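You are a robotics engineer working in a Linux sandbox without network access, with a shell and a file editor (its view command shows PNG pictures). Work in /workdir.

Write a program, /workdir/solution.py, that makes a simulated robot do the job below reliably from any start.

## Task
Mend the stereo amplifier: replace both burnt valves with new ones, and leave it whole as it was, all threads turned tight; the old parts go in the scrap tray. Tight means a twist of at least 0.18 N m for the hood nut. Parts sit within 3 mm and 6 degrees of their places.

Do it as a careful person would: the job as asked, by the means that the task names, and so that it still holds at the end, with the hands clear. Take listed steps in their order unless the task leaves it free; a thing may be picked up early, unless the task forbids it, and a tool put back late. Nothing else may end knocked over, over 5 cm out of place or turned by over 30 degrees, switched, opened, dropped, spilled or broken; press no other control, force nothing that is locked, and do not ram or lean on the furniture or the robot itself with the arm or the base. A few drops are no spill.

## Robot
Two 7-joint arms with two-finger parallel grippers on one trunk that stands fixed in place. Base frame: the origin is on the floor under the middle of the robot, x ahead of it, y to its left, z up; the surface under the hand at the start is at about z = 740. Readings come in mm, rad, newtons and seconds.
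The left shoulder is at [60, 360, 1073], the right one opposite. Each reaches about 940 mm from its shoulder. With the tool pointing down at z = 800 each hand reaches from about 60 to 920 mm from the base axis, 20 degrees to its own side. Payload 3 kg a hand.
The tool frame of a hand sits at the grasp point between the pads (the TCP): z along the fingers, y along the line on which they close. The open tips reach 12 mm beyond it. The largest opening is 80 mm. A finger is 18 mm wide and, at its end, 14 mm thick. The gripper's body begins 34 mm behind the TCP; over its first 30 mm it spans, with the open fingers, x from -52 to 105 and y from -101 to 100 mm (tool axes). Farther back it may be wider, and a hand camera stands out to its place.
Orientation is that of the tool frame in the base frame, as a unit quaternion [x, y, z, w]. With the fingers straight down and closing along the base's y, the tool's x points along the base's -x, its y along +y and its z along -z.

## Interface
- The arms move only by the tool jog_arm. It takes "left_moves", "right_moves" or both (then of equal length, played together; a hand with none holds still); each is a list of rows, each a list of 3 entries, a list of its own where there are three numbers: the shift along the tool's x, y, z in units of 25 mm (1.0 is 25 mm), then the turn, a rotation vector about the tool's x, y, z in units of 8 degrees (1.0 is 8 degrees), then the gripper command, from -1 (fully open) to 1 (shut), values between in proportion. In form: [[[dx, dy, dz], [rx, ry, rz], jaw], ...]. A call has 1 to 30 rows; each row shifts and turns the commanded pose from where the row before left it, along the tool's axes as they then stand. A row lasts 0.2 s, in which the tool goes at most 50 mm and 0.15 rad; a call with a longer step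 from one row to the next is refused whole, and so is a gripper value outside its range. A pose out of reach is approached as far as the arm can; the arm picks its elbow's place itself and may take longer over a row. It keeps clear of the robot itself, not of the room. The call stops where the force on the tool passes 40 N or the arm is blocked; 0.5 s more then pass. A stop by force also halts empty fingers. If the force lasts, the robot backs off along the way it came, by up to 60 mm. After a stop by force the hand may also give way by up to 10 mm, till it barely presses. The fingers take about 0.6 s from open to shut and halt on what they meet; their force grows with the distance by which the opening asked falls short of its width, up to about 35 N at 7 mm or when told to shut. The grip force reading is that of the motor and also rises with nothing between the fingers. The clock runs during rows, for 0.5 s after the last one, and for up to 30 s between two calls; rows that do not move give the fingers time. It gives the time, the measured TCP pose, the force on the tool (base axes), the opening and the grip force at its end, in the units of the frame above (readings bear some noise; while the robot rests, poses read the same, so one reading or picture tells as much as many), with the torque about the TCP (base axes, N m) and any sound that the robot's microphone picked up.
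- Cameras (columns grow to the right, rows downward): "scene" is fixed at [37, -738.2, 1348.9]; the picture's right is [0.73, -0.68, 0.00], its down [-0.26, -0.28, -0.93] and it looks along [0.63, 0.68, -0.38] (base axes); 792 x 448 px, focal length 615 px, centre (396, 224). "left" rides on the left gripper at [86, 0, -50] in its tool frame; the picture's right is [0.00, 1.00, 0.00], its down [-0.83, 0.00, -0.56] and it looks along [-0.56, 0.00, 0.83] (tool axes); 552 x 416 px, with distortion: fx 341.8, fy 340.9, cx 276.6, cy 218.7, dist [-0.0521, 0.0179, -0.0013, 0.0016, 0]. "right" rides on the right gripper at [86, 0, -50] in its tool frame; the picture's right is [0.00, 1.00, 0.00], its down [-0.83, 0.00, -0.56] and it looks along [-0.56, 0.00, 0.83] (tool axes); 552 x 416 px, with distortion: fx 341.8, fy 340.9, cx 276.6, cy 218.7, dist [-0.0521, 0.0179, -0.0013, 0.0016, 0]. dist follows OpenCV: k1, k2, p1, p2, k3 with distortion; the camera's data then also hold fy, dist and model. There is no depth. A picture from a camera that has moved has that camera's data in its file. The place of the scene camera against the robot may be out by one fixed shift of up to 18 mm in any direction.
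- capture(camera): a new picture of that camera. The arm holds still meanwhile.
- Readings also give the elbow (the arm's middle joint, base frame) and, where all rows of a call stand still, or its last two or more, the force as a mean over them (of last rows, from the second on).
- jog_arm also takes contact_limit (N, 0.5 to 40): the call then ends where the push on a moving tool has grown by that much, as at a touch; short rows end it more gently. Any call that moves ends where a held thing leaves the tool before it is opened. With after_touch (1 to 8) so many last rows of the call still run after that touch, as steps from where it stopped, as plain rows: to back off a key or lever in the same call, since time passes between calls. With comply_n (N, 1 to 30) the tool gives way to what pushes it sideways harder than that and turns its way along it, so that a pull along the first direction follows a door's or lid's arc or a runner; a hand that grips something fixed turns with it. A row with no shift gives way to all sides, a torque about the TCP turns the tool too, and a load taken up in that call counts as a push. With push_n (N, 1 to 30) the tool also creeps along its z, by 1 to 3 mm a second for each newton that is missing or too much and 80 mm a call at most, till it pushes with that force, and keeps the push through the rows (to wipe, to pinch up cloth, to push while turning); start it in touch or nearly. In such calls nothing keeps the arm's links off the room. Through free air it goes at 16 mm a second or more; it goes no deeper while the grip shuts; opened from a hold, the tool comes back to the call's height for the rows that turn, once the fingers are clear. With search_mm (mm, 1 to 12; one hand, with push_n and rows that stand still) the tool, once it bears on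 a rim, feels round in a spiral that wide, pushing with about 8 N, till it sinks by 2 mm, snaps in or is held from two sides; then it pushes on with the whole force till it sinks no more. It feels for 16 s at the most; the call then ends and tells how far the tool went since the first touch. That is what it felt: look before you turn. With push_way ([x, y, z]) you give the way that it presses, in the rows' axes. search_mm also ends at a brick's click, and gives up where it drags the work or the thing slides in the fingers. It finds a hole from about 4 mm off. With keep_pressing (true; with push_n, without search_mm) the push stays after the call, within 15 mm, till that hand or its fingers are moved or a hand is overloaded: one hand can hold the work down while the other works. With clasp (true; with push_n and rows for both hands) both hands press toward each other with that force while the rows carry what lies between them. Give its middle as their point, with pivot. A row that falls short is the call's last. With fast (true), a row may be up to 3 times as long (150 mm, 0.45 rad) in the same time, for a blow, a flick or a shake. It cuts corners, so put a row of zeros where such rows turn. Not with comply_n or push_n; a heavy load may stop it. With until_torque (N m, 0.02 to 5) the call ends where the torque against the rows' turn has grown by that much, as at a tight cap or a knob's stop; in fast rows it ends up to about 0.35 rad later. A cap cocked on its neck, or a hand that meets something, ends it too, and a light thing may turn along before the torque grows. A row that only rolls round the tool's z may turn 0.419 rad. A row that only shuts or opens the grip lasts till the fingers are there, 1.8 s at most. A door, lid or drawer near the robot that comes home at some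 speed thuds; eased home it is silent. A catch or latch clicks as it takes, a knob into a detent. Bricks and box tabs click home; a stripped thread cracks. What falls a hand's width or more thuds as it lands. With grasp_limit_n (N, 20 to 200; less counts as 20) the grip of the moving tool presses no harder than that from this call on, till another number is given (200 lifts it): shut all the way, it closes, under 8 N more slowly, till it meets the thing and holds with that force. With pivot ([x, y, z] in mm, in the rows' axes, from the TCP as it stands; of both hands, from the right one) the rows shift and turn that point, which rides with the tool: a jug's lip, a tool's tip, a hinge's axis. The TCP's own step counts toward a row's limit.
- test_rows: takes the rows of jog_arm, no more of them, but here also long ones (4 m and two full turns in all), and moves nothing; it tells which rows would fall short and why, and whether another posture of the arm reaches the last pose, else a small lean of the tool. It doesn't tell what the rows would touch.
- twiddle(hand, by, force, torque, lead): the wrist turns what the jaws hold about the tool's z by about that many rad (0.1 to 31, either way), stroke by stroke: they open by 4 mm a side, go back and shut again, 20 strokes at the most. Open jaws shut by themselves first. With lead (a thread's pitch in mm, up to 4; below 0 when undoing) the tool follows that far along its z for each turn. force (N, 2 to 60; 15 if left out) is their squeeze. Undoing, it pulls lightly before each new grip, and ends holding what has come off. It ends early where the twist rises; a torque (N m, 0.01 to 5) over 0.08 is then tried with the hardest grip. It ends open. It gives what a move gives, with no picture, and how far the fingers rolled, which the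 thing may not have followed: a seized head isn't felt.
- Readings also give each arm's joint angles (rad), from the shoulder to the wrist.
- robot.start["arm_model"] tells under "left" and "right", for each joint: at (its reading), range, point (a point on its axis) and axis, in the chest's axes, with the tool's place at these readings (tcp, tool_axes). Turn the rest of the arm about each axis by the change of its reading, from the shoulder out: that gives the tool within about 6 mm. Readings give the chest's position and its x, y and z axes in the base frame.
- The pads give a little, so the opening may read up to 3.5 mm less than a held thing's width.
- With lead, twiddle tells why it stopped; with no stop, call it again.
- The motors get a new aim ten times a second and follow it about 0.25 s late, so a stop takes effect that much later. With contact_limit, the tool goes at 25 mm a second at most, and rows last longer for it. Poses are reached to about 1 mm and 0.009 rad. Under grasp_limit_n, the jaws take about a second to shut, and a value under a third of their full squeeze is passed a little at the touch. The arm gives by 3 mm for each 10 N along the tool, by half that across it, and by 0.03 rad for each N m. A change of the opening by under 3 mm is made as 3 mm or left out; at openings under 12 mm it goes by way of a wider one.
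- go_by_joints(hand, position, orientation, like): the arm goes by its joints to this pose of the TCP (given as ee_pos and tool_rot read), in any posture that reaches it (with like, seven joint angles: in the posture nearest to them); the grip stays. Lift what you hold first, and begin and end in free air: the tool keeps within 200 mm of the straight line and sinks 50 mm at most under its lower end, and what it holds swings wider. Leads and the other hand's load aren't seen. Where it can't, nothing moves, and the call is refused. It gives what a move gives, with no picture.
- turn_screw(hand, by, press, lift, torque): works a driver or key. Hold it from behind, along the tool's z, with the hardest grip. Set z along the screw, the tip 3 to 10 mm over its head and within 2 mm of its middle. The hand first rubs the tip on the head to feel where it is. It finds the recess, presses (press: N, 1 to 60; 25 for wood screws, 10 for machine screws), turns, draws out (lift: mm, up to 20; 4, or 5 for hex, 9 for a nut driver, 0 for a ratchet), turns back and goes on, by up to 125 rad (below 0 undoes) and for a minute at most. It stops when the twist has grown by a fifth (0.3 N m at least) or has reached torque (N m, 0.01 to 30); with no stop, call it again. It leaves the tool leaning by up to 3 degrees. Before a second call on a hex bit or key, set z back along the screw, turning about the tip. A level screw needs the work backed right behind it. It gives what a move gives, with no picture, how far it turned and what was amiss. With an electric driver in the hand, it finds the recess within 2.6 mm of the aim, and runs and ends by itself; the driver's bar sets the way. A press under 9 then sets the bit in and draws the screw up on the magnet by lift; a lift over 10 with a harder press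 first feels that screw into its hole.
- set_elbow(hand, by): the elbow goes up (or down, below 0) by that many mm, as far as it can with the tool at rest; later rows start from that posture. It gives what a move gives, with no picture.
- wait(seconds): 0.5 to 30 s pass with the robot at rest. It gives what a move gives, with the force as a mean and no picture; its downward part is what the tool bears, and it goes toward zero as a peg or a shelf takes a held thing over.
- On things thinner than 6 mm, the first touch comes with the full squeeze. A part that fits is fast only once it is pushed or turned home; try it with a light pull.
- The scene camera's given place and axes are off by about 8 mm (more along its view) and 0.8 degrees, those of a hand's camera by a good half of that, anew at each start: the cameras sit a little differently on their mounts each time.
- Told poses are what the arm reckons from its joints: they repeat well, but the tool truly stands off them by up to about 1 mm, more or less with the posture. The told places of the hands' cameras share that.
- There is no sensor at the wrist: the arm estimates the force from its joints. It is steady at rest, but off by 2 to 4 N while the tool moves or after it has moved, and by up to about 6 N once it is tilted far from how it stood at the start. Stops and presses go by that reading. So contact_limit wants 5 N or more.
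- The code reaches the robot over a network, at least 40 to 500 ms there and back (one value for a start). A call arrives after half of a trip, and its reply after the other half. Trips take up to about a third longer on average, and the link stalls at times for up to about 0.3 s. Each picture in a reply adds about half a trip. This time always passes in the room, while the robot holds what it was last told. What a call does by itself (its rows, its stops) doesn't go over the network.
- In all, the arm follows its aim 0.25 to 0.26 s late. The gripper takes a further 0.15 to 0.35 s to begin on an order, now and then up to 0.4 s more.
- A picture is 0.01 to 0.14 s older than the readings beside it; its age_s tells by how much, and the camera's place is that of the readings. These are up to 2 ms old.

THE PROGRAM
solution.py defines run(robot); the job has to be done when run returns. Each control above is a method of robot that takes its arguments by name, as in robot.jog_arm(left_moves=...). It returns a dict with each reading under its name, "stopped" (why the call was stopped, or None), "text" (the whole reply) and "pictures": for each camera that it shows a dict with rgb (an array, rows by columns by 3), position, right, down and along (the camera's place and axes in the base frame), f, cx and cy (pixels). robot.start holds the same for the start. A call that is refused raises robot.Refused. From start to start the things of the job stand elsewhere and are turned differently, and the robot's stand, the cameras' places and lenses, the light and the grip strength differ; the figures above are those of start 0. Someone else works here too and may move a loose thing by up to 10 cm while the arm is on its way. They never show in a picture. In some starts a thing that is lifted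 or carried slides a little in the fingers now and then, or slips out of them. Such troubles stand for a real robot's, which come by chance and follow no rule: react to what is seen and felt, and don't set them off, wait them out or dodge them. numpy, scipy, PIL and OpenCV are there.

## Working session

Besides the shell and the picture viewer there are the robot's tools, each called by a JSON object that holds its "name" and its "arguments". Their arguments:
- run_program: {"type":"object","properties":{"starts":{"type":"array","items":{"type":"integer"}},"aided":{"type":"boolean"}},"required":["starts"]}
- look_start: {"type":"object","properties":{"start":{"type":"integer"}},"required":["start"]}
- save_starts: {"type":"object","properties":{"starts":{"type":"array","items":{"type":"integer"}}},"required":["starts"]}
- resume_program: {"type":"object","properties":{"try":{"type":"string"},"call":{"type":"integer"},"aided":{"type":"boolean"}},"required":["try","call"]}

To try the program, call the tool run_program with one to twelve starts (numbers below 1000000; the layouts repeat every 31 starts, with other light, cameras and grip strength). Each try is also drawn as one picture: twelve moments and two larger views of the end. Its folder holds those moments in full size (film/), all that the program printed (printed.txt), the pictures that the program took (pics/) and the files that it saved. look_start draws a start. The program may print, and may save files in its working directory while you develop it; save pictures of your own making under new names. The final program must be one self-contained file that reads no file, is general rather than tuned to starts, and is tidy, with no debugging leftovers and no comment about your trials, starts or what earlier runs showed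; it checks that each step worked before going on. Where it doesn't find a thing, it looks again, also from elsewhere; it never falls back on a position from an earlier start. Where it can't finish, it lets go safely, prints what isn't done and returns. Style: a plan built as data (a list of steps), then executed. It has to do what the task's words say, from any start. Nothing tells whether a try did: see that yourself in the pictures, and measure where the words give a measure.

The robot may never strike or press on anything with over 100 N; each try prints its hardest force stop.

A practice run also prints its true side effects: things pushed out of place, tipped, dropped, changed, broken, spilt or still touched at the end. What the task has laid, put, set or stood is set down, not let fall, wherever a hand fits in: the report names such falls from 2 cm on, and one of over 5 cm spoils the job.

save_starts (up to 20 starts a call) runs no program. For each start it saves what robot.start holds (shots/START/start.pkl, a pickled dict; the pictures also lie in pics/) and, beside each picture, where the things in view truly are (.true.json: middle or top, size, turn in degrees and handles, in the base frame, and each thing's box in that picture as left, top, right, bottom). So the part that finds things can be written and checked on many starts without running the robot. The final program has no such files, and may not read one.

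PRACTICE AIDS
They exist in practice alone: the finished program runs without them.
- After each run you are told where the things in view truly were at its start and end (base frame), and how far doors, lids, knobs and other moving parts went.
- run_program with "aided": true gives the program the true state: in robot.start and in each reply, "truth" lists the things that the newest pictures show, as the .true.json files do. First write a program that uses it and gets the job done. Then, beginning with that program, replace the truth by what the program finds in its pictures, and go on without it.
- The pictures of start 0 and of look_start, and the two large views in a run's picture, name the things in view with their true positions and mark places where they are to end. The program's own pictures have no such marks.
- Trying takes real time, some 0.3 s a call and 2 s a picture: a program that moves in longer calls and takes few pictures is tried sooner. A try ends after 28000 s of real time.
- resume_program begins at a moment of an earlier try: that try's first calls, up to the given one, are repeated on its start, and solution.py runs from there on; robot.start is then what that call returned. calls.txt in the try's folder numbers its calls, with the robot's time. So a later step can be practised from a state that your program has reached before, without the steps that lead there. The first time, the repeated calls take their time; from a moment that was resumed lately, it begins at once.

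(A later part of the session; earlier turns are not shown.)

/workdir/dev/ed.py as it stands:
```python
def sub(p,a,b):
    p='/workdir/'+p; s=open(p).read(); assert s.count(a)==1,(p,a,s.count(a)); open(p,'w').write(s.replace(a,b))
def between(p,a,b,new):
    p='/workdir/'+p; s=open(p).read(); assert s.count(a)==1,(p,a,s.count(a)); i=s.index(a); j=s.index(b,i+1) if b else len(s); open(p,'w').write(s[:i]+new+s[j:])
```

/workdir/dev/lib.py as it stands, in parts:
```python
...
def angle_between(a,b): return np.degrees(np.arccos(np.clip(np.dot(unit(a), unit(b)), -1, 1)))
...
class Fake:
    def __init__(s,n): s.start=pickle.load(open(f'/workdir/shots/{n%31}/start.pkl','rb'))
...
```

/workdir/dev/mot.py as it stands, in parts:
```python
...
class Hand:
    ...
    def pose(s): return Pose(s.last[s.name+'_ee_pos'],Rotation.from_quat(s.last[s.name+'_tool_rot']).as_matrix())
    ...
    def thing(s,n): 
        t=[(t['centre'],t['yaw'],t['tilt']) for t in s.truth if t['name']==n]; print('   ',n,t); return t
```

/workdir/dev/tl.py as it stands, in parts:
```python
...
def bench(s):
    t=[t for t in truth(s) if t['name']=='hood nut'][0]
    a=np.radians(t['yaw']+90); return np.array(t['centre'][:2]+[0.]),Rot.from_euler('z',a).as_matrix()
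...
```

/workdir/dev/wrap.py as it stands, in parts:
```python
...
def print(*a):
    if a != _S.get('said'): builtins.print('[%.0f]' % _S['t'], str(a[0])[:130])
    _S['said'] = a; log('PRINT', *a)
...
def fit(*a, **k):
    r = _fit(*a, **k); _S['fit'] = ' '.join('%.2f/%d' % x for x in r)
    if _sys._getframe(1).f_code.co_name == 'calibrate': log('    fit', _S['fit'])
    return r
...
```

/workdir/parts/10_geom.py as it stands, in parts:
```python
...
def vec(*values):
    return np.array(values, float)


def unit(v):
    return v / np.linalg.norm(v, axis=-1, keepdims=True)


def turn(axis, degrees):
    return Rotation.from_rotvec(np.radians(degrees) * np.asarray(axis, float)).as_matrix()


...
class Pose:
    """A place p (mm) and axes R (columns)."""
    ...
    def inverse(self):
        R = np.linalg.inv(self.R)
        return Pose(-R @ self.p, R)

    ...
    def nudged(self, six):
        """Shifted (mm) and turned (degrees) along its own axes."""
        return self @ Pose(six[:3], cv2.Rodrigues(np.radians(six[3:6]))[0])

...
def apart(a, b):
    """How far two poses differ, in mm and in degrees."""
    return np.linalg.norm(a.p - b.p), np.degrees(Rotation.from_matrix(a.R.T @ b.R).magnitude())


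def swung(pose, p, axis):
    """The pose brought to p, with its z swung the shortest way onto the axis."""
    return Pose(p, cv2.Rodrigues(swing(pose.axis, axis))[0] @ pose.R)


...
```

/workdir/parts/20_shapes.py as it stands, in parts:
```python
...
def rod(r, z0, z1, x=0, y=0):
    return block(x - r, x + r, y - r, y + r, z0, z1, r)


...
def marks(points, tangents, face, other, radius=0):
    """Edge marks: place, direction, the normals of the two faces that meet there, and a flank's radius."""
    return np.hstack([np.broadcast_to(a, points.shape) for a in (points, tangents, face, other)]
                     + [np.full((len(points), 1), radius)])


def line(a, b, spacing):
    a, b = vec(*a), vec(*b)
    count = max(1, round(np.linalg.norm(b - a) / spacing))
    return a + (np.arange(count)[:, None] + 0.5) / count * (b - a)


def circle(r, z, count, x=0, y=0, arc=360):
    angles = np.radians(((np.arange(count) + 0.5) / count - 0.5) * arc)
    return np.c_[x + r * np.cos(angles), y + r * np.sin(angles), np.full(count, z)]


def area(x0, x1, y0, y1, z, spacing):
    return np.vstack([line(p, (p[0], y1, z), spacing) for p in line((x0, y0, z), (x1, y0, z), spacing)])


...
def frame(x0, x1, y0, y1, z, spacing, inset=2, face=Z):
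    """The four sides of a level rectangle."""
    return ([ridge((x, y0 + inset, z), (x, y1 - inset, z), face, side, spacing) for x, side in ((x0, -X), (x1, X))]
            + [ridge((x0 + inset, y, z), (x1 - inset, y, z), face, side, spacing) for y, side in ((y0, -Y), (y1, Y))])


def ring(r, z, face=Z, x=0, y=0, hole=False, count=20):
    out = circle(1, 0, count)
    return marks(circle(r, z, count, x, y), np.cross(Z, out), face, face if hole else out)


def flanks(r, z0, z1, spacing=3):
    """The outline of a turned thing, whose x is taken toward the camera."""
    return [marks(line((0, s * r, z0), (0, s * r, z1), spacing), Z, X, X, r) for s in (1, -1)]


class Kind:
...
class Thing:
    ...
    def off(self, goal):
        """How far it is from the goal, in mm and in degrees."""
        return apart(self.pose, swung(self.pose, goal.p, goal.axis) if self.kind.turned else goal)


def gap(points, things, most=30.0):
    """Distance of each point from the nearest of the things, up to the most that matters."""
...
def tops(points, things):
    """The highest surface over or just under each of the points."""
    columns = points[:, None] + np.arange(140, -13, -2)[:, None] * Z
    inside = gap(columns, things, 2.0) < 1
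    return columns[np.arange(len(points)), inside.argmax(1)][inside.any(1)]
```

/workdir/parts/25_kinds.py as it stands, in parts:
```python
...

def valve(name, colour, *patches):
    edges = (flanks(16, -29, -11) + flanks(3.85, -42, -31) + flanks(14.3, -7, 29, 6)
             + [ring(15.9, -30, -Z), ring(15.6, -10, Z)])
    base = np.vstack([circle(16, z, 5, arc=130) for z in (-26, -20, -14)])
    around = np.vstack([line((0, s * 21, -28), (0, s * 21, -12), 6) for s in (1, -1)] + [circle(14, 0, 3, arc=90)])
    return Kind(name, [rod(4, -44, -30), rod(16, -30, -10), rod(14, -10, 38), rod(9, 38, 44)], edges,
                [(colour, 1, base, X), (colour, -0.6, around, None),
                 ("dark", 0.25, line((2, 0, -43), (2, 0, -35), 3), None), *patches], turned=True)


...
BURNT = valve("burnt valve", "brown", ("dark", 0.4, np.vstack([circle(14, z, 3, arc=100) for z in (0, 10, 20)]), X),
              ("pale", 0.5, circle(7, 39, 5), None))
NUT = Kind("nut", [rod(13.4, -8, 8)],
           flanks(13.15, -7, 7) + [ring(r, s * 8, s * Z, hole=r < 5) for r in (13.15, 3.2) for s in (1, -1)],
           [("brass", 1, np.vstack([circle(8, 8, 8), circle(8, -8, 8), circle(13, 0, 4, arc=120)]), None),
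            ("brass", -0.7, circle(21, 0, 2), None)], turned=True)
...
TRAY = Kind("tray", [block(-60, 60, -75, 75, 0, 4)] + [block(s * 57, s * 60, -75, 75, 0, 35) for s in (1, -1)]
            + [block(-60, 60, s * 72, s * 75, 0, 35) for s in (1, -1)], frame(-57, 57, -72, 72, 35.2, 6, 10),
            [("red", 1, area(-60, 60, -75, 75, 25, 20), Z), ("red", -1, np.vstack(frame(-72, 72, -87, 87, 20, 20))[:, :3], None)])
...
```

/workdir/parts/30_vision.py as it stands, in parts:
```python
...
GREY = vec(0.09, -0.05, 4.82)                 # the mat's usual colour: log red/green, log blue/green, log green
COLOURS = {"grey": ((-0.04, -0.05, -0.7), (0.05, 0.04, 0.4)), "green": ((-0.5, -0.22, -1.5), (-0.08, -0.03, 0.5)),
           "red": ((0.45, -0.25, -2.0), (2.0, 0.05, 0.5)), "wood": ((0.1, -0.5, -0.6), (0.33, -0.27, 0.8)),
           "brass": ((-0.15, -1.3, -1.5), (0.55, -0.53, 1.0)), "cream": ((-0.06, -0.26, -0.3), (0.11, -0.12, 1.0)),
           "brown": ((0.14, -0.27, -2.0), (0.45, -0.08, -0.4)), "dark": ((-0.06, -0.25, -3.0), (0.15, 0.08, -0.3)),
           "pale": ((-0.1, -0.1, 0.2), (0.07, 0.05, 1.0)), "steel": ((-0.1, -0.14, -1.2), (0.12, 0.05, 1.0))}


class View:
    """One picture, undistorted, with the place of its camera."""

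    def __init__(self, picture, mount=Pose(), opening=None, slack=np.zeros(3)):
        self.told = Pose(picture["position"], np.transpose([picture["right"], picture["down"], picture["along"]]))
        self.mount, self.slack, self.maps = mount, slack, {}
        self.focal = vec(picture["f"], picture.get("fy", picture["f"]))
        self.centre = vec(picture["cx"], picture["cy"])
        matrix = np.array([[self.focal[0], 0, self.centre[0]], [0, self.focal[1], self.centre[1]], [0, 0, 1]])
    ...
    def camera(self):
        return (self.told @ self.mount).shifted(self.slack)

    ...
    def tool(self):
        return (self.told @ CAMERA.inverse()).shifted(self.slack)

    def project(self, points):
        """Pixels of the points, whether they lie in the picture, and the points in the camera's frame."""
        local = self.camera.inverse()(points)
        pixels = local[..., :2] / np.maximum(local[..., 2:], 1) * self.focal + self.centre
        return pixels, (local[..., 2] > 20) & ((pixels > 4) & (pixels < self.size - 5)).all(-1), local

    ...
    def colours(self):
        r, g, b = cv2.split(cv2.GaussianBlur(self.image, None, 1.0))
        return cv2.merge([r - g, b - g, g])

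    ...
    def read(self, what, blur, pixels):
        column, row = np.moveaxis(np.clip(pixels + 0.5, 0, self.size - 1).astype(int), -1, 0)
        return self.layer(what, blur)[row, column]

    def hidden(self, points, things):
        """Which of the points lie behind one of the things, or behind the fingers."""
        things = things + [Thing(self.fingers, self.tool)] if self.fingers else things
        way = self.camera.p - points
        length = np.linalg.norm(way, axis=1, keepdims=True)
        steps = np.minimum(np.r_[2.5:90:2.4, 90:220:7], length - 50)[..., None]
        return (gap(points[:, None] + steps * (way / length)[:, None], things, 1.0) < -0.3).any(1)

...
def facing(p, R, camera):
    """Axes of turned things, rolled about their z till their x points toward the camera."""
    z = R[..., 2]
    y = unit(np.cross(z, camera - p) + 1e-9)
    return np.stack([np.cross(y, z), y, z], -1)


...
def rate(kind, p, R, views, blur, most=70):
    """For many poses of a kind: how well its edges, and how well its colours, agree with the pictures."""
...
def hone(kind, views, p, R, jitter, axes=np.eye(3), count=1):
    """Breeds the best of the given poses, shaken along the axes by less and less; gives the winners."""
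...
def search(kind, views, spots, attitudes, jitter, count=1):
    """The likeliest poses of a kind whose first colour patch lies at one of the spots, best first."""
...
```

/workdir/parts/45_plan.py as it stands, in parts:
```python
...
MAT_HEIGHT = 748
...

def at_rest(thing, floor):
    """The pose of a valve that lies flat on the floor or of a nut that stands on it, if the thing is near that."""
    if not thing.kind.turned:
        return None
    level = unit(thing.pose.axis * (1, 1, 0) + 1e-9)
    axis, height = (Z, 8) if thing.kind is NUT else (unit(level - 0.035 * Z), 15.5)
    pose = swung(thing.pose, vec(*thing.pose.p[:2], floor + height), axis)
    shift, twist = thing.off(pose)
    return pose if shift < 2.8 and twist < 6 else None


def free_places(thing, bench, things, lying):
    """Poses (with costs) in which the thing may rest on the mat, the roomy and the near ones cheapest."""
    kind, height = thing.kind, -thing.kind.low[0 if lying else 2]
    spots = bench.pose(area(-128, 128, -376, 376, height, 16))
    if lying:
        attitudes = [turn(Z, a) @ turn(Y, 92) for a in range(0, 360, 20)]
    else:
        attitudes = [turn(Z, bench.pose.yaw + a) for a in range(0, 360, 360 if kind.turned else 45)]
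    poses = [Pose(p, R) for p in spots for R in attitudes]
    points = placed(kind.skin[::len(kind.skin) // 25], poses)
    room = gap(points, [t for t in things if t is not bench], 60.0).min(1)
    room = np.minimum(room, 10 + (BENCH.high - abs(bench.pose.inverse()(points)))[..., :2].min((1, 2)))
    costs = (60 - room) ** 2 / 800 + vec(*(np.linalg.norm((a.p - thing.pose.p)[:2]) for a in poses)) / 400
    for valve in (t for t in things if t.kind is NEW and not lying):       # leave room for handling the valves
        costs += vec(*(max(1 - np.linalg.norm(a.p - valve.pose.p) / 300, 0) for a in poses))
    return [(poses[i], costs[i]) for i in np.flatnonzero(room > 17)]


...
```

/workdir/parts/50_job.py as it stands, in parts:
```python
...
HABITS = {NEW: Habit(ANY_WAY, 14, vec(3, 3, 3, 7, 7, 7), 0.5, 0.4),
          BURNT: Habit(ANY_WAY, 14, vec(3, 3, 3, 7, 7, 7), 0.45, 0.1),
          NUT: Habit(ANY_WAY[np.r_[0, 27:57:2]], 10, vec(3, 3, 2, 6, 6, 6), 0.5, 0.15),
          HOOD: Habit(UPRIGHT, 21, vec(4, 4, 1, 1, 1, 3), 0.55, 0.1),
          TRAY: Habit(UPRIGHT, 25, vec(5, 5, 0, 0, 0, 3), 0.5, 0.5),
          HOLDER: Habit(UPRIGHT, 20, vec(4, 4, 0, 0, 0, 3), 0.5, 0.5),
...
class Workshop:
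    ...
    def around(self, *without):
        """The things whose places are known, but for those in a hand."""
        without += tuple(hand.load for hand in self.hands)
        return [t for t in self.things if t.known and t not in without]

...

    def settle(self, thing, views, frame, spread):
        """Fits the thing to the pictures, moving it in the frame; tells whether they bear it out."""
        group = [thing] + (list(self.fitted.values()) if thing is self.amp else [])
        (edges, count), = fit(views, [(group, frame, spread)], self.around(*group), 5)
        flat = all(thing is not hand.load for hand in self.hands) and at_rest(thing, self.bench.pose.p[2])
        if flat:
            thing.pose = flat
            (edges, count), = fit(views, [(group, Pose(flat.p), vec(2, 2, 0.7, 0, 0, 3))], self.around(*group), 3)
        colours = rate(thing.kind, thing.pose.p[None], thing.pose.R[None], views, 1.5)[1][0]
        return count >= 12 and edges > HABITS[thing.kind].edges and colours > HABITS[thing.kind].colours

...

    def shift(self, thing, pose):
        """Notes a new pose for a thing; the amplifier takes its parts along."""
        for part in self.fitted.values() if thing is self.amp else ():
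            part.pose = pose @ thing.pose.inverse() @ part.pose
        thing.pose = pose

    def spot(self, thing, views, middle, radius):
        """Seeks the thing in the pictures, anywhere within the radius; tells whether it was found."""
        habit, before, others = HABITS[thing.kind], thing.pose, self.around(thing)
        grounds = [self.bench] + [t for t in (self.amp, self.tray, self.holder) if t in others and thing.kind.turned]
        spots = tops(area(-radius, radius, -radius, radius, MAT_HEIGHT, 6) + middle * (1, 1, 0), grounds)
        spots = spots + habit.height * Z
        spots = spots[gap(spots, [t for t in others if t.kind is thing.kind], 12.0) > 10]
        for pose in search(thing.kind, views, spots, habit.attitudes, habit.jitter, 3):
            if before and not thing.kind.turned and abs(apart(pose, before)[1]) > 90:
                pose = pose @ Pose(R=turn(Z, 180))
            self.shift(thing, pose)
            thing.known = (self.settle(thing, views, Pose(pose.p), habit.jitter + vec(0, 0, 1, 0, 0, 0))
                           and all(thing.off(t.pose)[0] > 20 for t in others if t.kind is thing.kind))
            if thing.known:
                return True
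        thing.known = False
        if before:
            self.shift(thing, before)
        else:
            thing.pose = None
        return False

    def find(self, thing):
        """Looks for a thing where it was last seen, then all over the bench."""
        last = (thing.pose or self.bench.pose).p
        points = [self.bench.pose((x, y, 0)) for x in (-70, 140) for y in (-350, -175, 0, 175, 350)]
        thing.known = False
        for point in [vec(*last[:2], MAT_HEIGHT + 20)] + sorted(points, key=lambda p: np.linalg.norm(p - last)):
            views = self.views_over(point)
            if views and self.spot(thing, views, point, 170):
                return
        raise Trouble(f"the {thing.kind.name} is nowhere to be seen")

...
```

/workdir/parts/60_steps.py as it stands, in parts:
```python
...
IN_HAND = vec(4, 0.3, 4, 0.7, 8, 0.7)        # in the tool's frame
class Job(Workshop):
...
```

View /workdir/v/a.png

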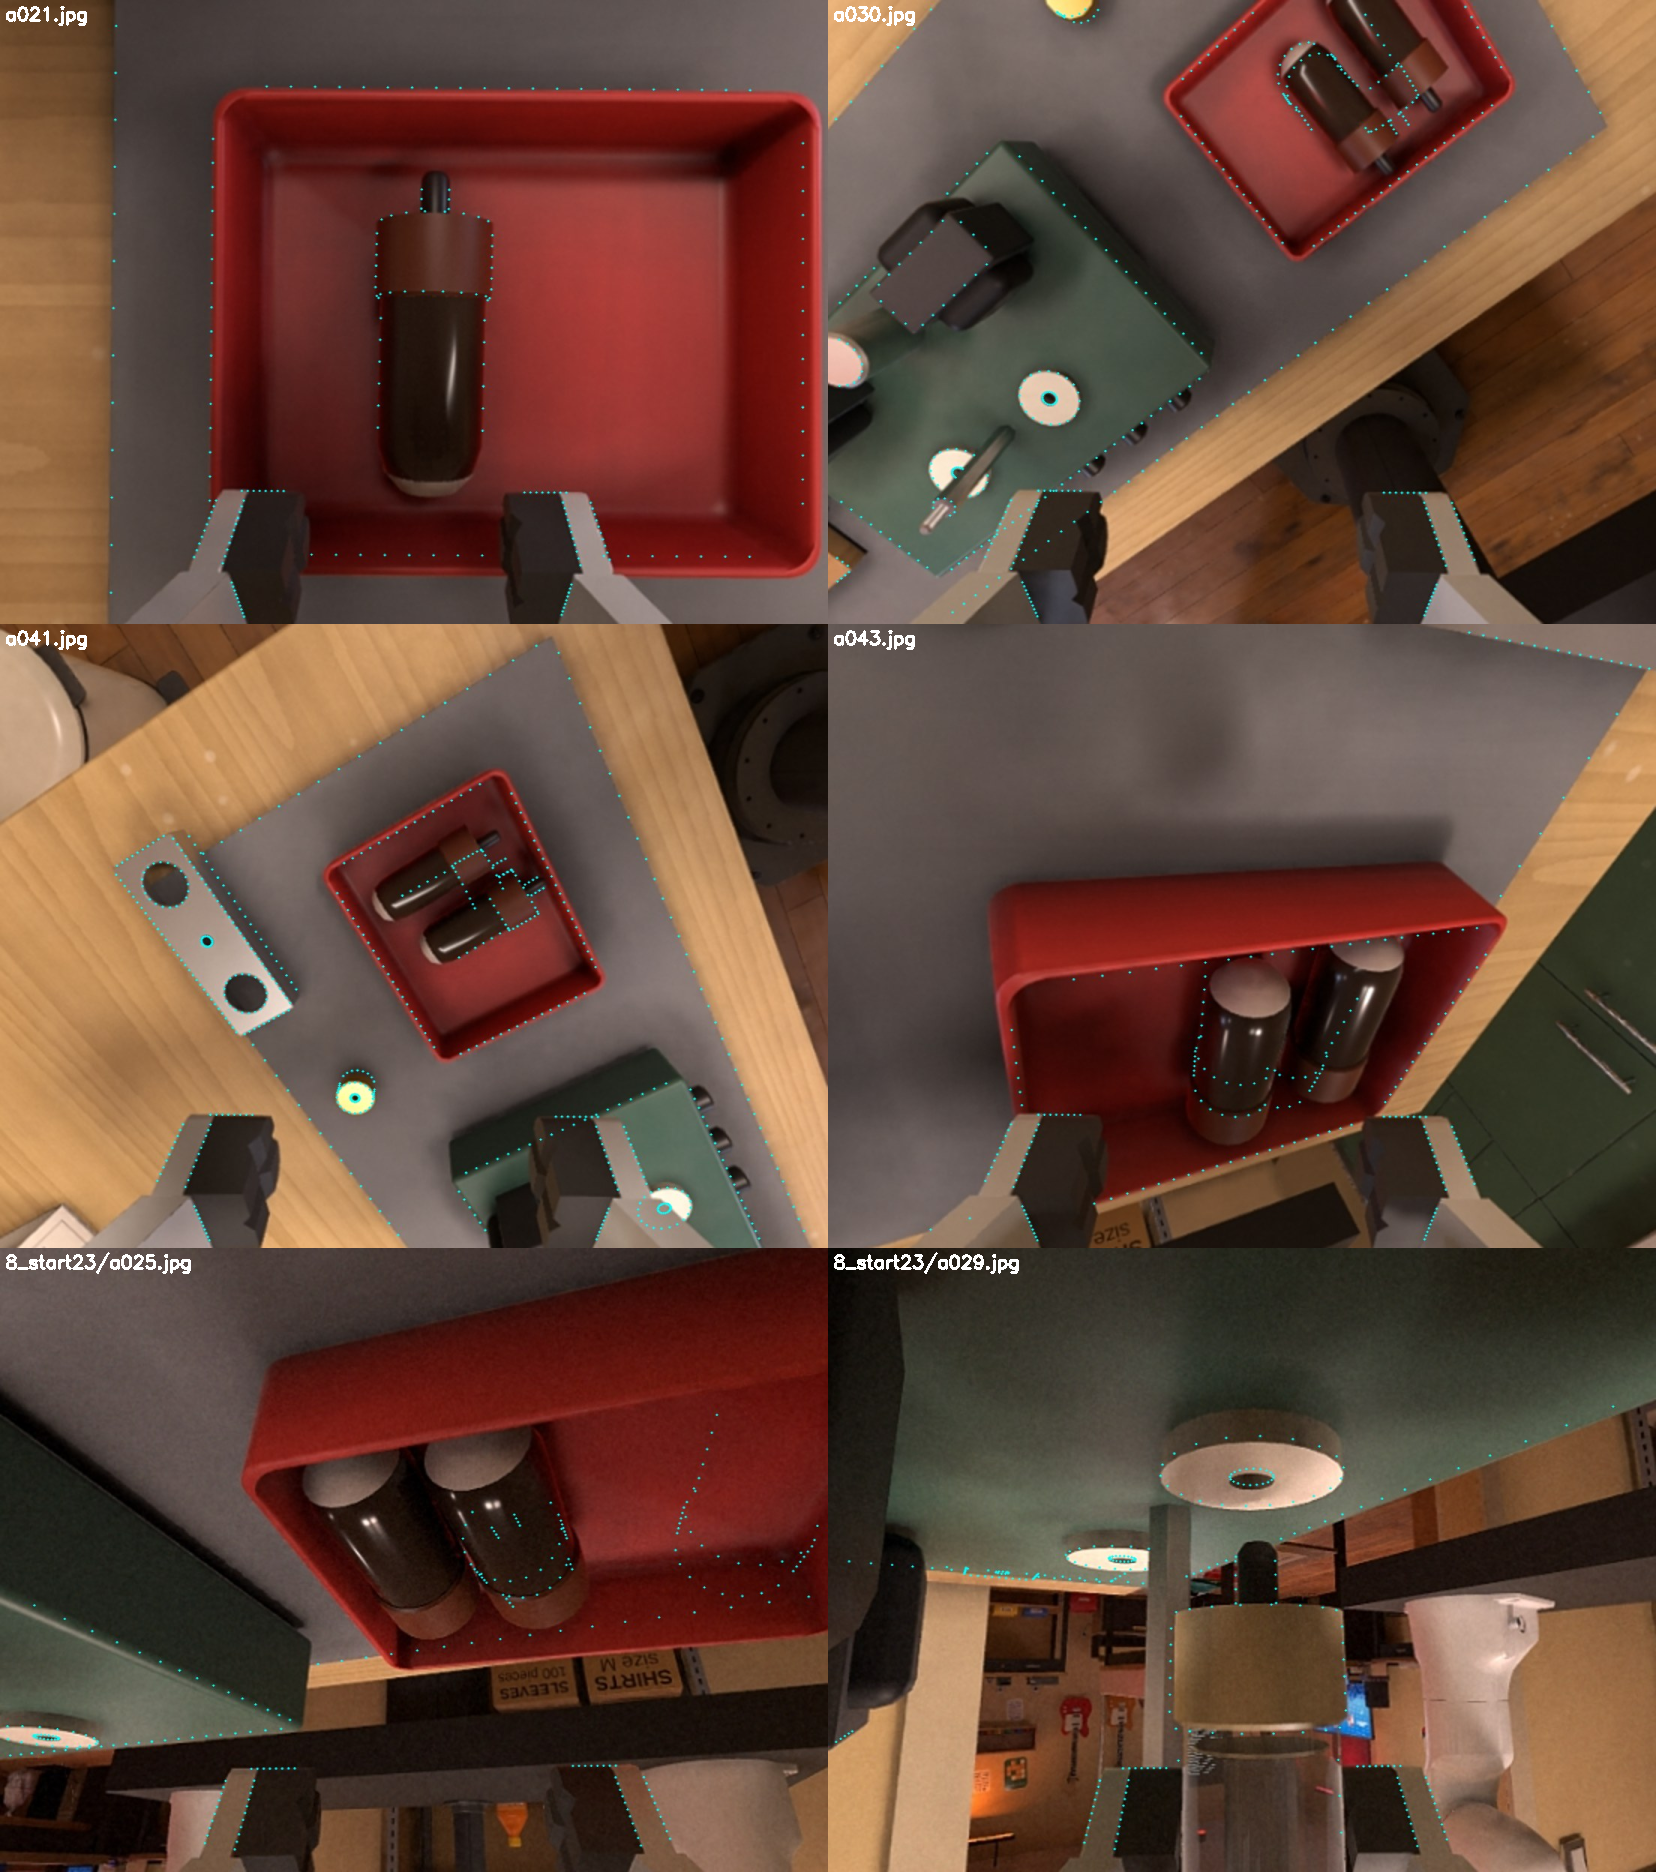

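```bash
cd /workdir && cat > dev/h.py <<'EOF'
exec(open('/workdir/dev/lib.py').read())
NAMES = {'amplifier': 'stereo amplifier', 'nut': 'hood nut', 'hood': 'valve hood', 'tray': 'scrap tray', 'holder': 'valve holder', 'bench': 'kit board'}
MID = {'amplifier': (28, 0, 69), 'hood': (0, 0, -10.5), 'tray': (0, 0, 17.5), 'holder': (0, 0, 10), 'bench': (0, 0, -4)}
class H0:
    load=None
def ortho(R): return Rotation.from_matrix(R).as_matrix()
def load(f):
    """a job as it stood at this look, and the view"""
    d=pickle.load(open(f,'rb')); pic=dict(d['pic']); pic['rgb']=cv2.imdecode(pic['rgb'],1)
    v=View(pic,Pose(*d['mount']),d['width'],d['bias']); v.truth=d['truth']; v.name=f[-22:-4]
    J=Job.__new__(Job); global Hand
    keep=Hand; Hand=lambda *a:H0(); Job.__init__(J,None); Hand=keep
    for t,(n,k,p) in zip(J.things,d['state']):
        t.pose=p and Pose(p[0],ortho(p[1])); t.known=k
    J.fitted={k:J.things[i] for k,i in d['fitted'].items()}
    J.hand=J.hands[d['hand']=='right']; J.hand.load=d['load'] and J.things[d['load']]; J.hand.pose=v.tool
    return J,v
def trues(v,kind): return [a for a in v.truth if a['name']==NAMES.get(kind.name,kind.name) and 'centre' in a]
def tilt(t): return angle_between(t.pose.axis,Z)
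def err(t,v):
    c=trues(v,t.kind)
    if not c or t.pose is None: return vec(99,99,99),99
    p=t.pose(MID.get(t.kind.name,(0,0,0))); a=min(c,key=lambda a:np.linalg.norm(p-a['centre']))
    return p-a['centre'],tilt(t)-a['tilt']
def label(kind,a,views,others):
    c=vec(*a['centre']); R=np.array([turn(Z,d)@turn(Y,a['tilt']) for d in range(0,360,3)])
    e,col=rate(kind,np.tile(c,(len(R),1)),R,views,2); t=Thing(kind,Pose(c,R[(e+.3*col).argmax()]))
    s=fit(views,[([t],Pose(c),vec(1,1,.7,.7,.7,2))],others,4)[0]; return t,s
def files(pat): return sorted(glob.glob(f'/workdir/runs/{pat}/v[0-9]*.pkl'))
EOF
cat > dev/u1.py <<'EOF'
exec(open('/workdir/dev/h.py').read())
D={}
for f in files('018*'):
    J,v=load(f)
    for a in trues(v,BURNT):
        if not v.project(vec(*a['centre']))[1]: continue
        t,s=label(BURNT,a,[v],[x for x in J.things if x.known and x.kind is not BURNT])
        if s[0]<.65 or s[1]<25: continue
        where='seat' if a['tilt']<3 and a['centre'][2]<840 else 'tray' if a['centre'][2]<772 else 'hand'
        P=Pose(t.pose.p,facing(t.pose.p,t.pose.R,v.camera.p)); C=v.colours()-GREY
        for n,pts in dict(base=np.vstack([circle(16,z,5,arc=120) for z in(-26,-20,-14)]),glass=np.vstack([circle(14,z,5,arc=120) for z in(-4,6,16,26)]),cap=circle(9,40.5,3,arc=120),spig=line((2,0,-43),(2,0,-33),3)).items():
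            W=P(pts); px,ok,_=v.project(W); ok&=~v.hidden(W,[x for x in J.things if x.known and x.kind is not BURNT])
            D.setdefault((f.split('/')[3],where,n),[]).append(C[px[ok,1].round().astype(int),px[ok,0].round().astype(int)])
for k in sorted(D,key=lambda k:k[::-1]):
    A=np.vstack(D[k])
    if len(A): print(k,len(A),*np.percentile(A,(10,50,90),axis=0).T)
EOF
OMP_NUM_THREADS=1 python dev/u1.py
```

```text
('018_start23', 'hand', 'base') 45 [0.4  0.57 0.9 ] [-0.26 -0.08  0.02] [-1.73 -1.25 -0.85]
('018_start5', 'hand', 'base') 45 [0.19 0.48 1.  ] [-0.23 -0.11 -0.03] [-1.6  -0.93 -0.49]
('018_start23', 'seat', 'base') 42 [0.1  0.32 0.38] [-0.24 -0.19 -0.11] [-1.23 -1.1  -0.64]
('018_start5', 'seat', 'base') 57 [0.11 0.31 0.38] [-0.22 -0.18 -0.11] [-1.14 -0.98 -0.72]
('018_start23', 'tray', 'base') 75 [0.36 0.48 0.63] [-0.27 -0.19 -0.08] [-1.44 -0.82 -0.52]
('018_start5', 'tray', 'base') 477 [0.29 0.45 0.59] [-0.26 -0.15 -0.05] [-1.26 -0.74 -0.32]
('018_start23', 'seat', 'cap') 9 [0.01 0.05 0.07] [-0.05 -0.04 -0.04] [0.3  0.63 0.69]
('018_start5', 'seat', 'cap') 11 [-0.05 -0.02  0.06] [-0.06 -0.02  0.  ] [0.14 0.72 0.76]
('018_start23', 'tray', 'cap') 15 [0.12 0.15 0.43] [-0.09 -0.06 -0.03] [-0.6  -0.21  0.01]
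('018_start5', 'tray', 'cap') 93 [0.1  0.14 0.21] [-0.08 -0.05 -0.02] [-0.43 -0.01  0.17]
('018_start23', 'hand', 'glass') 50 [0.1  0.35 0.75] [-0.15 -0.01  0.04] [-1.74 -1.64 -1.1 ]
('018_start5', 'hand', 'glass') 53 [0.07 0.38 0.79] [-0.15 -0.05 -0.01] [-1.66 -1.36 -0.91]
('018_start23', 'seat', 'glass') 56 [-0.    0.16  0.22] [-0.2  -0.15 -0.12] [-1.34 -1.16 -0.94]
('018_start5', 'seat', 'glass') 70 [-0.03  0.13  0.18] [-0.17 -0.13 -0.09] [-1.33 -1.08 -0.85]
('018_start23', 'tray', 'glass') 100 [0.09 0.24 0.44] [-0.22 -0.15 -0.01] [-1.67 -1.19 -0.71]
('018_start5', 'tray', 'glass') 636 [0.09 0.23 0.46] [-0.19 -0.13 -0.02] [-1.53 -1.03 -0.47]
('018_start23', 'hand', 'spig') 9 [0.07 0.58 0.83] [-0.07 -0.03  0.06] [-1.73 -1.61 -0.95]
('018_start5', 'hand', 'spig') 9 [0.02 0.49 0.98] [-0.13 -0.04 -0.01] [-1.62 -1.29 -0.75]
('018_start23', 'tray', 'spig') 15 [0.07 0.15 0.49] [-0.27 -0.03 -0.01] [-0.97 -0.84 -0.47]
('018_start5', 'tray', 'spig') 87 [0.03 0.14 0.41] [-0.15 -0.    0.04] [-1.06 -0.72 -0.31]
```

```bash
cd /workdir && python - <<'EOF'
exec(open('dev/ed.py').read())
between('parts/25_kinds.py','def valve(','NUT = Kind','''def valve(name, *patches):
    tip = marks(circle(3.6, -40.4, 3, arc=100)[:, (0, 1, 2)] * (0, 1, 1) - circle(3.6, 0, 3, arc=100)[:, :1] * Z,
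                np.cross(Z, circle(1, 0, 3, arc=100))[:, (0, 1, 0)] * (0, 1, -1), X, X)
    edges = (flanks(16, -29, -11) + flanks(3.85, -40, -31) + flanks(14.3, -7, 29, 6)
             + [ring(15.9, -30, -Z), ring(15.6, -10, Z), tip])
    return Kind(name, [rod(4, -44, -30), rod(16, -30, -10), rod(14, -10, 38), rod(9, 38, 44)], edges,
                [*patches, ("dark", 0.25, line((2, 0, -43), (2, 0, -35), 3), None)], turned=True)


def front(r, *heights):
    """Points on the side of a turned thing that faces the camera."""
    return np.vstack([circle(r, z, 4, arc=130) for z in heights])


def beside(r, z0, z1):
    return np.vstack([line((0, s * r, z0), (0, s * r, z1), 6) for s in (1, -1)])


NEW = valve("new valve", ("cream", 1, front(16, -26, -20, -14), X),
            ("cream", -0.6, np.vstack([beside(21, -28, -12), front(14, 0)]), None))
BURNT = valve("burnt valve", ("soot", 1, front(14, -4, 6, 16, 26), X), ("soot", -0.6, beside(20, -6, 30), None),
              ("brown", 0.6, front(16, -25, -15), X), ("pale", 0.4, circle(6, 41, 5), None))
''')
sub('parts/25_kinds.py','''    tip = marks(circle(3.6, -40.4, 3, arc=100)[:, (0, 1, 2)] * (0, 1, 1) - circle(3.6, 0, 3, arc=100)[:, :1] * Z,
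                np.cross(Z, circle(1, 0, 3, arc=100))[:, (0, 1, 0)] * (0, 1, -1), X, X)
''','''    out = circle(1, 0, 3, arc=100) @ turn(Y, 90).T
    tip = marks(3.7 * out - 40.3 * Z, np.cross(X, out), X, X)
''')
between('parts/30_vision.py','COLOURS = {','class View','''COLOURS = {"grey": ((-0.04, -0.05, -0.7), (0.05, 0.04, 0.4)), "green": ((-0.5, -0.22, -1.5), (-0.08, -0.03, 0.5)),
           "red": ((0.45, -0.25, -2.0), (2.0, 0.05, 0.5)), "wood": ((0.1, -0.5, -0.6), (0.33, -0.27, 0.8)),
           "brass": ((-0.15, -1.3, -1.5), (0.55, -0.53, 1.0)), "cream": ((-0.06, -0.26, -0.3), (0.11, -0.12, 1.0)),
           "brown": ((0.27, -0.27, -2.0), (0.62, -0.07, -0.3)), "dark": ((-0.06, -0.25, -3.0), (0.15, 0.08, -0.3)),
           "soot": ((0.05, -0.23, -3.0), (0.4, -0.04, -0.7)), "pale": ((-0.08, -0.1, -0.4), (0.2, 0.04, 1.0)),
           "steel": ((-0.1, -0.14, -1.2), (0.12, 0.05, 1.0))}


''')
between('parts/45_plan.py','def at_rest(','def free_places(','''def at_rest(thing, floors):
    """The pose of a valve that lies flat on one of the floors, or of a nut that stands there, if it is near that."""
    level = unit(thing.pose.axis * (1, 1, 0) + 1e-9)
    axis, height = (Z, 8) if thing.kind is NUT else (unit(level - 0.035 * Z), 15.5)
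    poses = [swung(thing.pose, vec(*thing.pose.p[:2], floor + height), axis) for floor in floors]
    return next((a for a in poses if thing.off(a)[0] < 2.8 and thing.off(a)[1] < 7), None)


def borne(thing, things):
    """Whether the things bear it as it stands, without its being sunk in them."""
    points = thing.pose(thing.kind.skin)
    gaps = gap(points, things, 5.0)
    feet = (points - thing.pose.p)[gaps < 3.5]
    return len(feet) > 0 and (feet @ circle(1, 0, 8).T).max(0).min() > -8 and np.mean(gaps < -4) < 0.1


''')
between('parts/50_job.py','    def settle(','    def shift(','''    def settle(self, thing, pose, views, spread, frame=None):
        """Fits the thing to the pictures from that pose on; gives how well they bear it out, and the pose found."""
        parts = list(self.fitted.values()) if thing is self.amp else []
        trial = Thing(thing.kind, pose)
        group = [trial] + [Thing(part.kind, pose @ thing.pose.inverse() @ part.pose) for part in parts]
        others = [t for t in self.things if t.known and t is not thing and t not in parts]
        (edges, count), = fit(views, [(group, frame or Pose(pose.p), np.minimum(spread, 3))], others, 5)
        floor = self.bench.pose.p[2] + 4 * self.over_tray(trial.pose.p)
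        flat = thing.kind.turned and not frame and at_rest(trial, [floor])
        if flat:
            trial.pose = flat
            (edges, count), = fit(views, [(group, Pose(flat.p), vec(2, 2, 0.7, 0, 0, 3))], others, 3)
        found = swung(pose, trial.pose.p, trial.pose.axis) if thing.kind.turned else trial.pose
        return edges * count / (count + 3), found

    def colouring(self, thing, pose, views):
        return rate(thing.kind, pose.p[None], pose.R[None], views, 1.5)[1][0]

    def over_tray(self, point):
        return self.tray.known and (abs(self.tray.pose.inverse()(point)) < TRAY.high)[:2].all()

    def track(self, thing, views, spread, frame=None):
        """Follows a thing that should be within about the spread of where it was; tells whether it is."""
        score, pose = self.settle(thing, thing.pose, views, spread * (0.4 if frame else 1), frame)
        best, axes = score + 0.12, frame.R if frame else np.eye(3)
        if spread.max() > 3:
            for guess in hone(thing.kind, views, thing.pose.p[None], thing.pose.R[None], spread, axes, 2):
                other = self.settle(thing, guess, views, spread, frame)
                if other[0] > best:
                    best, (score, pose) = other[0], other
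        seen = score > HABITS[thing.kind].edges
        if seen:
            self.shift(thing, pose)
        return seen

''')
between('parts/50_job.py','    def spot(','    def find(','''    def spot(self, thing, views, middle, radius):
        """Seeks the thing in the pictures, anywhere within the radius; tells whether it was found."""
        habit, others = HABITS[thing.kind], self.around(thing)
        alike = [t for t in others if t.kind is thing.kind]
        grounds = [self.bench] + [t for t in (self.amp, self.tray, self.holder) if t in others and thing.kind.turned]
        spots = tops(area(-radius, radius, -radius, radius, MAT_HEIGHT, 6) + middle * (1, 1, 0), grounds)
        spots = spots + habit.height * Z
        best, thing.known = habit.edges + 0.25 * habit.colours, False
        for guess in search(thing.kind, views, spots[gap(spots, alike, 12.0) > 10], habit.attitudes, habit.jitter, 4):
            if thing.pose and not thing.kind.turned and apart(guess, thing.pose)[1] > 90:
                guess = guess @ Pose(R=turn(Z, 180))
            score, pose = self.settle(thing, guess, views, habit.jitter + vec(0, 0, 1, 0, 0, 0))
            score += 0.25 * self.colouring(thing, pose, views) - 0.2 * (not borne(Thing(thing.kind, pose), others))
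            if score > best and all(t.off(pose)[0] > 20 for t in alike):
                best, found = score, pose
                thing.known = True
        if thing.known:
            self.shift(thing, found)
        return thing.known

''')
EOF
cat > dev/u2.py <<'EOF'
# in-hand and approach tracking with true and with disturbed priors
exec(open('/workdir/dev/h.py').read())
rng=np.random.default_rng(1)
_s=Workshop.settle; L=[]
def st(self,*a,**k):
    r=_s(self,*a,**k); L.append(r[0]); return r
Workshop.settle=st
for f in files(sys.argv[1]):
    J,v=load(f); t=J.hand.load; fr=t and v.tool
    if not t: continue
    e0=err(t,v); p0=t.pose; out=[]
    for d in(np.zeros(6),(0,0,4,0,0,0),(3,0,-3,0,10,0),(-4,0,0,0,-15,0)):
        t.pose=v.tool.nudged(np.array(d,float))@v.tool.inverse()@p0; L.clear()
        ok=J.track(t,[v],IN_HAND,fr); e=err(t,v)
        out.append('%s %.1f %4.1f [%s]'%('ok ' if ok else 'BAD',np.linalg.norm(e[0]-e0[0]),e[1],' '.join('%.2f'%x for x in L)))
    print(v.name[-12:],t.kind.name[:5],'prior %.1f %4.1f'%(np.linalg.norm(e0[0]),e0[1]),*out,sep=' | ',flush=True)
EOF
OMP_NUM_THREADS=1 python dev/u2.py '018*'
```

```text
start23/v014 | nut | prior 2.6  0.1 | ok  1.3  0.4 [0.71 0.72 0.68] | ok  15.3  6.0 [0.27 0.66 0.71] | ok  15.7  5.9 [0.33 0.68 0.63] | ok  16.1  6.1 [0.46 0.69 0.70]
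start23/v017 | hood | prior 1.3  0.1 | ok  0.7  0.4 [0.77 0.77 0.33] | ok  0.8  0.5 [0.38 0.77 0.36] | ok  0.7  0.8 [0.13 0.79 0.34] | ok  0.8  0.5 [0.18 0.78 0.35]
start23/v020 | burnt | prior 1.5  0.6 | ok  1.1 -0.6 [0.70 0.79 0.56] | ok  0.7  4.3 [0.55 0.72 0.60] | ok  1.6  1.8 [0.36 0.76 0.59] | ok  1.8  1.5 [0.40 0.76 0.58]
start23/v023 | burnt | prior 2.2  0.3 | ok  0.5  2.6 [0.74 0.81 0.64] | ok  1.2 26.0 [0.57 0.58 0.83] | ok  2.0  7.4 [0.45 0.54 0.71] | ok  8.1 15.3 [0.57 0.55 0.33]
start23/v024 | burnt | prior 4.3 21.9 | ok  1.1 22.2 [0.71 0.39 0.61] | ok  2.9 16.0 [0.62 0.52 0.26] | ok  5.4 11.2 [0.65 0.63 0.43] | ok  17.5 26.4 [0.00 0.45 0.52]
start23/v029 | new v | prior 2.9  0.0 | ok  1.7  1.2 [0.86 0.89 0.45] | ok  1.8  3.2 [0.80 0.88 0.52] | ok  1.6  1.1 [0.55 0.87 0.74] | ok  2.2  1.8 [0.35 0.84 0.57]
start23/v030 | new v | prior 2.9 -0.2 | ok  1.1 -0.0 [0.89 0.89 0.56] | ok  1.3  0.4 [0.89 0.89 0.89] | ok  1.3  0.6 [0.34 0.89 0.58] | ok  0.9 -0.7 [0.89 0.89 0.90]
start23/v033 | new v | prior 2.5 -0.4 | ok  1.5  1.2 [0.91 0.87 0.64] | ok  0.8 -0.3 [0.76 0.91 0.56] | ok  0.8 -0.2 [0.54 0.91 0.48] | ok  1.6  1.4 [0.45 0.89 0.69]
start23/v034 | new v | prior 2.5  0.2 | ok  0.7  0.8 [0.89 0.88 0.87] | ok  0.8  1.1 [0.89 0.89 0.89] | ok  0.9  1.3 [0.36 0.89 0.62] | ok  0.5  0.2 [0.89 0.89 0.86]
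start23/v037 | new v | prior 2.2 -0.4 | ok  0.8  0.3 [0.89 0.87 0.37] | ok  1.1  0.9 [0.61 0.86 0.79] | ok  0.5 -0.2 [0.48 0.87 0.49] | ok  0.9  0.8 [0.51 0.89 0.41]
start23/v038 | new v | prior 2.4  0.1 | ok  0.6  0.2 [0.88 0.87 0.55] | ok  0.8  0.6 [0.88 0.87 0.60] | ok  0.7  0.5 [0.34 0.90 0.58] | ok  0.5 -0.4 [0.88 0.90 0.72]
start23/v041 | new v | prior 2.9 -0.6 | ok  1.8  1.3 [0.90 0.89 0.40] | ok  1.2 -0.1 [0.78 0.89 0.62] | ok  1.7  1.0 [0.47 0.89 0.51] | ok  2.1  2.1 [0.43 0.86 0.81]
start23/v042 | new v | prior 2.6 -0.2 | ok  0.8  0.4 [0.88 0.88 0.84] | ok  0.5 -3.2 [0.77 0.87 0.61] | ok  0.7  0.4 [0.36 0.88 0.59] | ok  0.6 -0.5 [0.87 0.89 0.88]
start23/v045 | new v | prior 2.6 -0.1 | ok  1.1 -0.2 [0.89 0.89 0.74] | ok  2.8 -0.4 [0.81 0.89 0.70] | ok  1.3  0.3 [0.45 0.89 0.75] | ok  1.9  1.2 [0.50 0.88 0.60]
start23/v046 | new v | prior 2.5 -0.3 | ok  1.3  0.3 [0.89 0.88 0.87] | ok  1.4  0.6 [0.88 0.88 0.88] | ok  1.7  1.6 [0.41 0.85 0.89] | ok  1.0 -0.6 [0.88 0.89 0.89]
_start5/v014 | nut | prior 1.2 -0.7 | ok  0.5 -0.2 [0.74 0.60 0.64] | ok  9.8  4.2 [0.14 0.57 0.63] | ok  2.1 -0.8 [0.72 0.65 0.66] | ok  2.5  1.1 [0.70 0.54 0.59]
_start5/v017 | hood | prior 1.5  0.0 | ok  0.7  0.4 [0.72 0.72 0.24] | ok  0.7  0.3 [0.50 0.74 0.37] | ok  0.7  0.3 [0.09 0.73 0.22] | ok  0.8  0.8 [0.41 0.71 0.32]
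_start5/v020 | burnt | prior 2.0 -0.1 | ok  1.4 -1.6 [0.78 0.83 0.78] | ok  1.4  1.7 [0.46 0.78 0.38] | ok  1.5  1.4 [0.73 0.77 0.39] | ok  2.0 -2.6 [0.35 0.77 0.80]
_start5/v023 | burnt | prior 1.6  0.2 | ok  0.7 -0.6 [0.77 0.51 0.55] | ok  2.3  2.1 [0.79 0.53 0.58] | ok  1.3 -0.6 [0.71 0.48 0.38] | ok  4.5 15.8 [0.49 0.04 0.32]
_start5/v024 | burnt | prior 1.3 -2.0 | ok  0.9 -2.3 [0.68 0.66 0.65] | ok  2.4  1.5 [0.68 0.66 0.70] | ok  1.6  1.0 [0.67 0.70 0.61] | ok  0.6 -1.2 [0.53 0.56 0.72]
_start5/v045 | new v | prior 1.0  0.1 | ok  2.6  1.7 [0.62 0.57 0.43] | BAD 4.0  0.1 [0.45 0.50 0.43] | ok  1.6  2.0 [0.13 0.66 0.51] | ok  6.2  2.9 [0.34 0.62 0.47]
_start5/v046 | new v | prior 7.0 18.7 | ok  6.5  1.7 [0.33 0.75 0.62] | ok  6.6  1.5 [0.21 0.73 0.61] | ok  6.5  1.7 [0.24 0.75 0.72] | ok  6.7  1.4 [0.16 0.73 0.42]
_start5/v049 | new v | prior 1.5 -0.0 | ok  0.9  0.6 [0.78 0.36 0.78] | ok  1.8 -3.8 [0.62 0.39 0.42] | ok  0.9  0.6 [0.42 0.50 0.78] | BAD 6.0 -15.0 [0.43 0.45 0.41]
_start5/v052 | new v | prior 1.0  0.3 | ok  0.8  0.6 [0.87 0.87 0.62] | ok  0.8  0.2 [0.61 0.87 0.74] | ok  0.8  0.3 [0.67 0.87 0.61] | ok  0.8  1.4 [0.83 0.87 0.82]
_start5/v055 | new v | prior 1.0 -0.8 | ok  2.6  0.2 [0.75 0.80 0.41] | ok  2.8 -0.1 [0.43 0.79 0.45] | ok  2.8  0.0 [0.33 0.81 0.42] | ok  2.7 -0.0 [0.34 0.46 0.79]
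_start5/v058 | hood | prior 1.4  0.2 | ok  0.4  0.2 [0.83 0.82 0.11] | ok  0.4  0.2 [0.29 0.84 0.09] | ok  0.5  0.1 [0.08 0.82 0.28] | ok  0.4  0.1 [0.26 0.80 0.14]
_start5/v059 | hood | prior 1.8  0.1 | ok  0.5  0.1 [0.72 0.73 0.34] | ok  0.5  0.3 [0.52 0.73 0.39] | ok  0.5  0.5 [0.04 0.72 0.44] | ok  0.5  0.3 [0.38 0.73 0.21]
_start5/v062 | hood | prior 1.7  0.5 | ok  0.5  0.7 [0.81 0.81 0.16] | ok  0.5  0.8 [0.28 0.81 0.13] | ok  0.5  0.7 [0.16 0.81 0.52] | ok  0.5  0.9 [0.32 0.80 0.21]
_start5/v063 | hood | prior 1.7 -0.6 | ok  0.4 -0.6 [0.71 0.71 0.43] | ok  0.3 -0.4 [0.28 0.73 0.20] | ok  0.3 -0.2 [0.05 0.71 0.44] | BAD 5.1 13.7 [0.43 0.44 0.13]
_start5/v066 | hood | prior 2.1  0.2 | ok  0.5  0.3 [0.79 0.78 0.15] | ok  0.5  0.2 [0.32 0.80 0.21] | ok  0.5  0.5 [0.23 0.78 0.27] | ok  0.6  0.6 [0.30 0.78 0.09]
_start5/v067 | hood | prior 1.5 -0.5 | ok  0.5 -0.3 [0.73 0.73 0.44] | ok  0.5  0.2 [0.27 0.72 0.42] | ok  0.5  0.2 [0.10 0.72 0.21] | ok  0.5 -0.3 [0.40 0.73 0.41]
_start5/v070 | hood | prior 1.3  0.2 | ok  0.4  0.3 [0.84 0.85 0.14] | ok  0.4  0.2 [0.31 0.86 0.13] | ok  0.4  0.5 [0.13 0.85 0.28] | ok  0.5  0.5 [0.28 0.85 0.12]
_start5/v071 | hood | prior 1.5  0.0 | ok  0.4  0.1 [0.70 0.71 0.42] | ok  0.4  0.4 [0.26 0.73 0.18] | ok  0.4  0.2 [0.10 0.71 0.00] | ok  0.4  0.3 [0.42 0.74 0.14]
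_start5/v074 | hood | prior 1.9  0.4 | ok  0.1  0.6 [0.83 0.84 0.15] | ok  0.1  0.3 [0.23 0.85 0.10] | ok  0.1  0.7 [0.29 0.83 0.13] | ok  0.1  0.9 [0.38 0.83 0.14]
_start5/v075 | hood | prior 2.4 -0.8 | ok  0.3 -0.9 [0.71 0.70 0.21] | ok  0.3 -0.5 [0.37 0.70 0.15] | ok  0.4 -0.9 [0.09 0.72 0.25] | ok  0.4 -1.0 [0.38 0.71 0.20]
```

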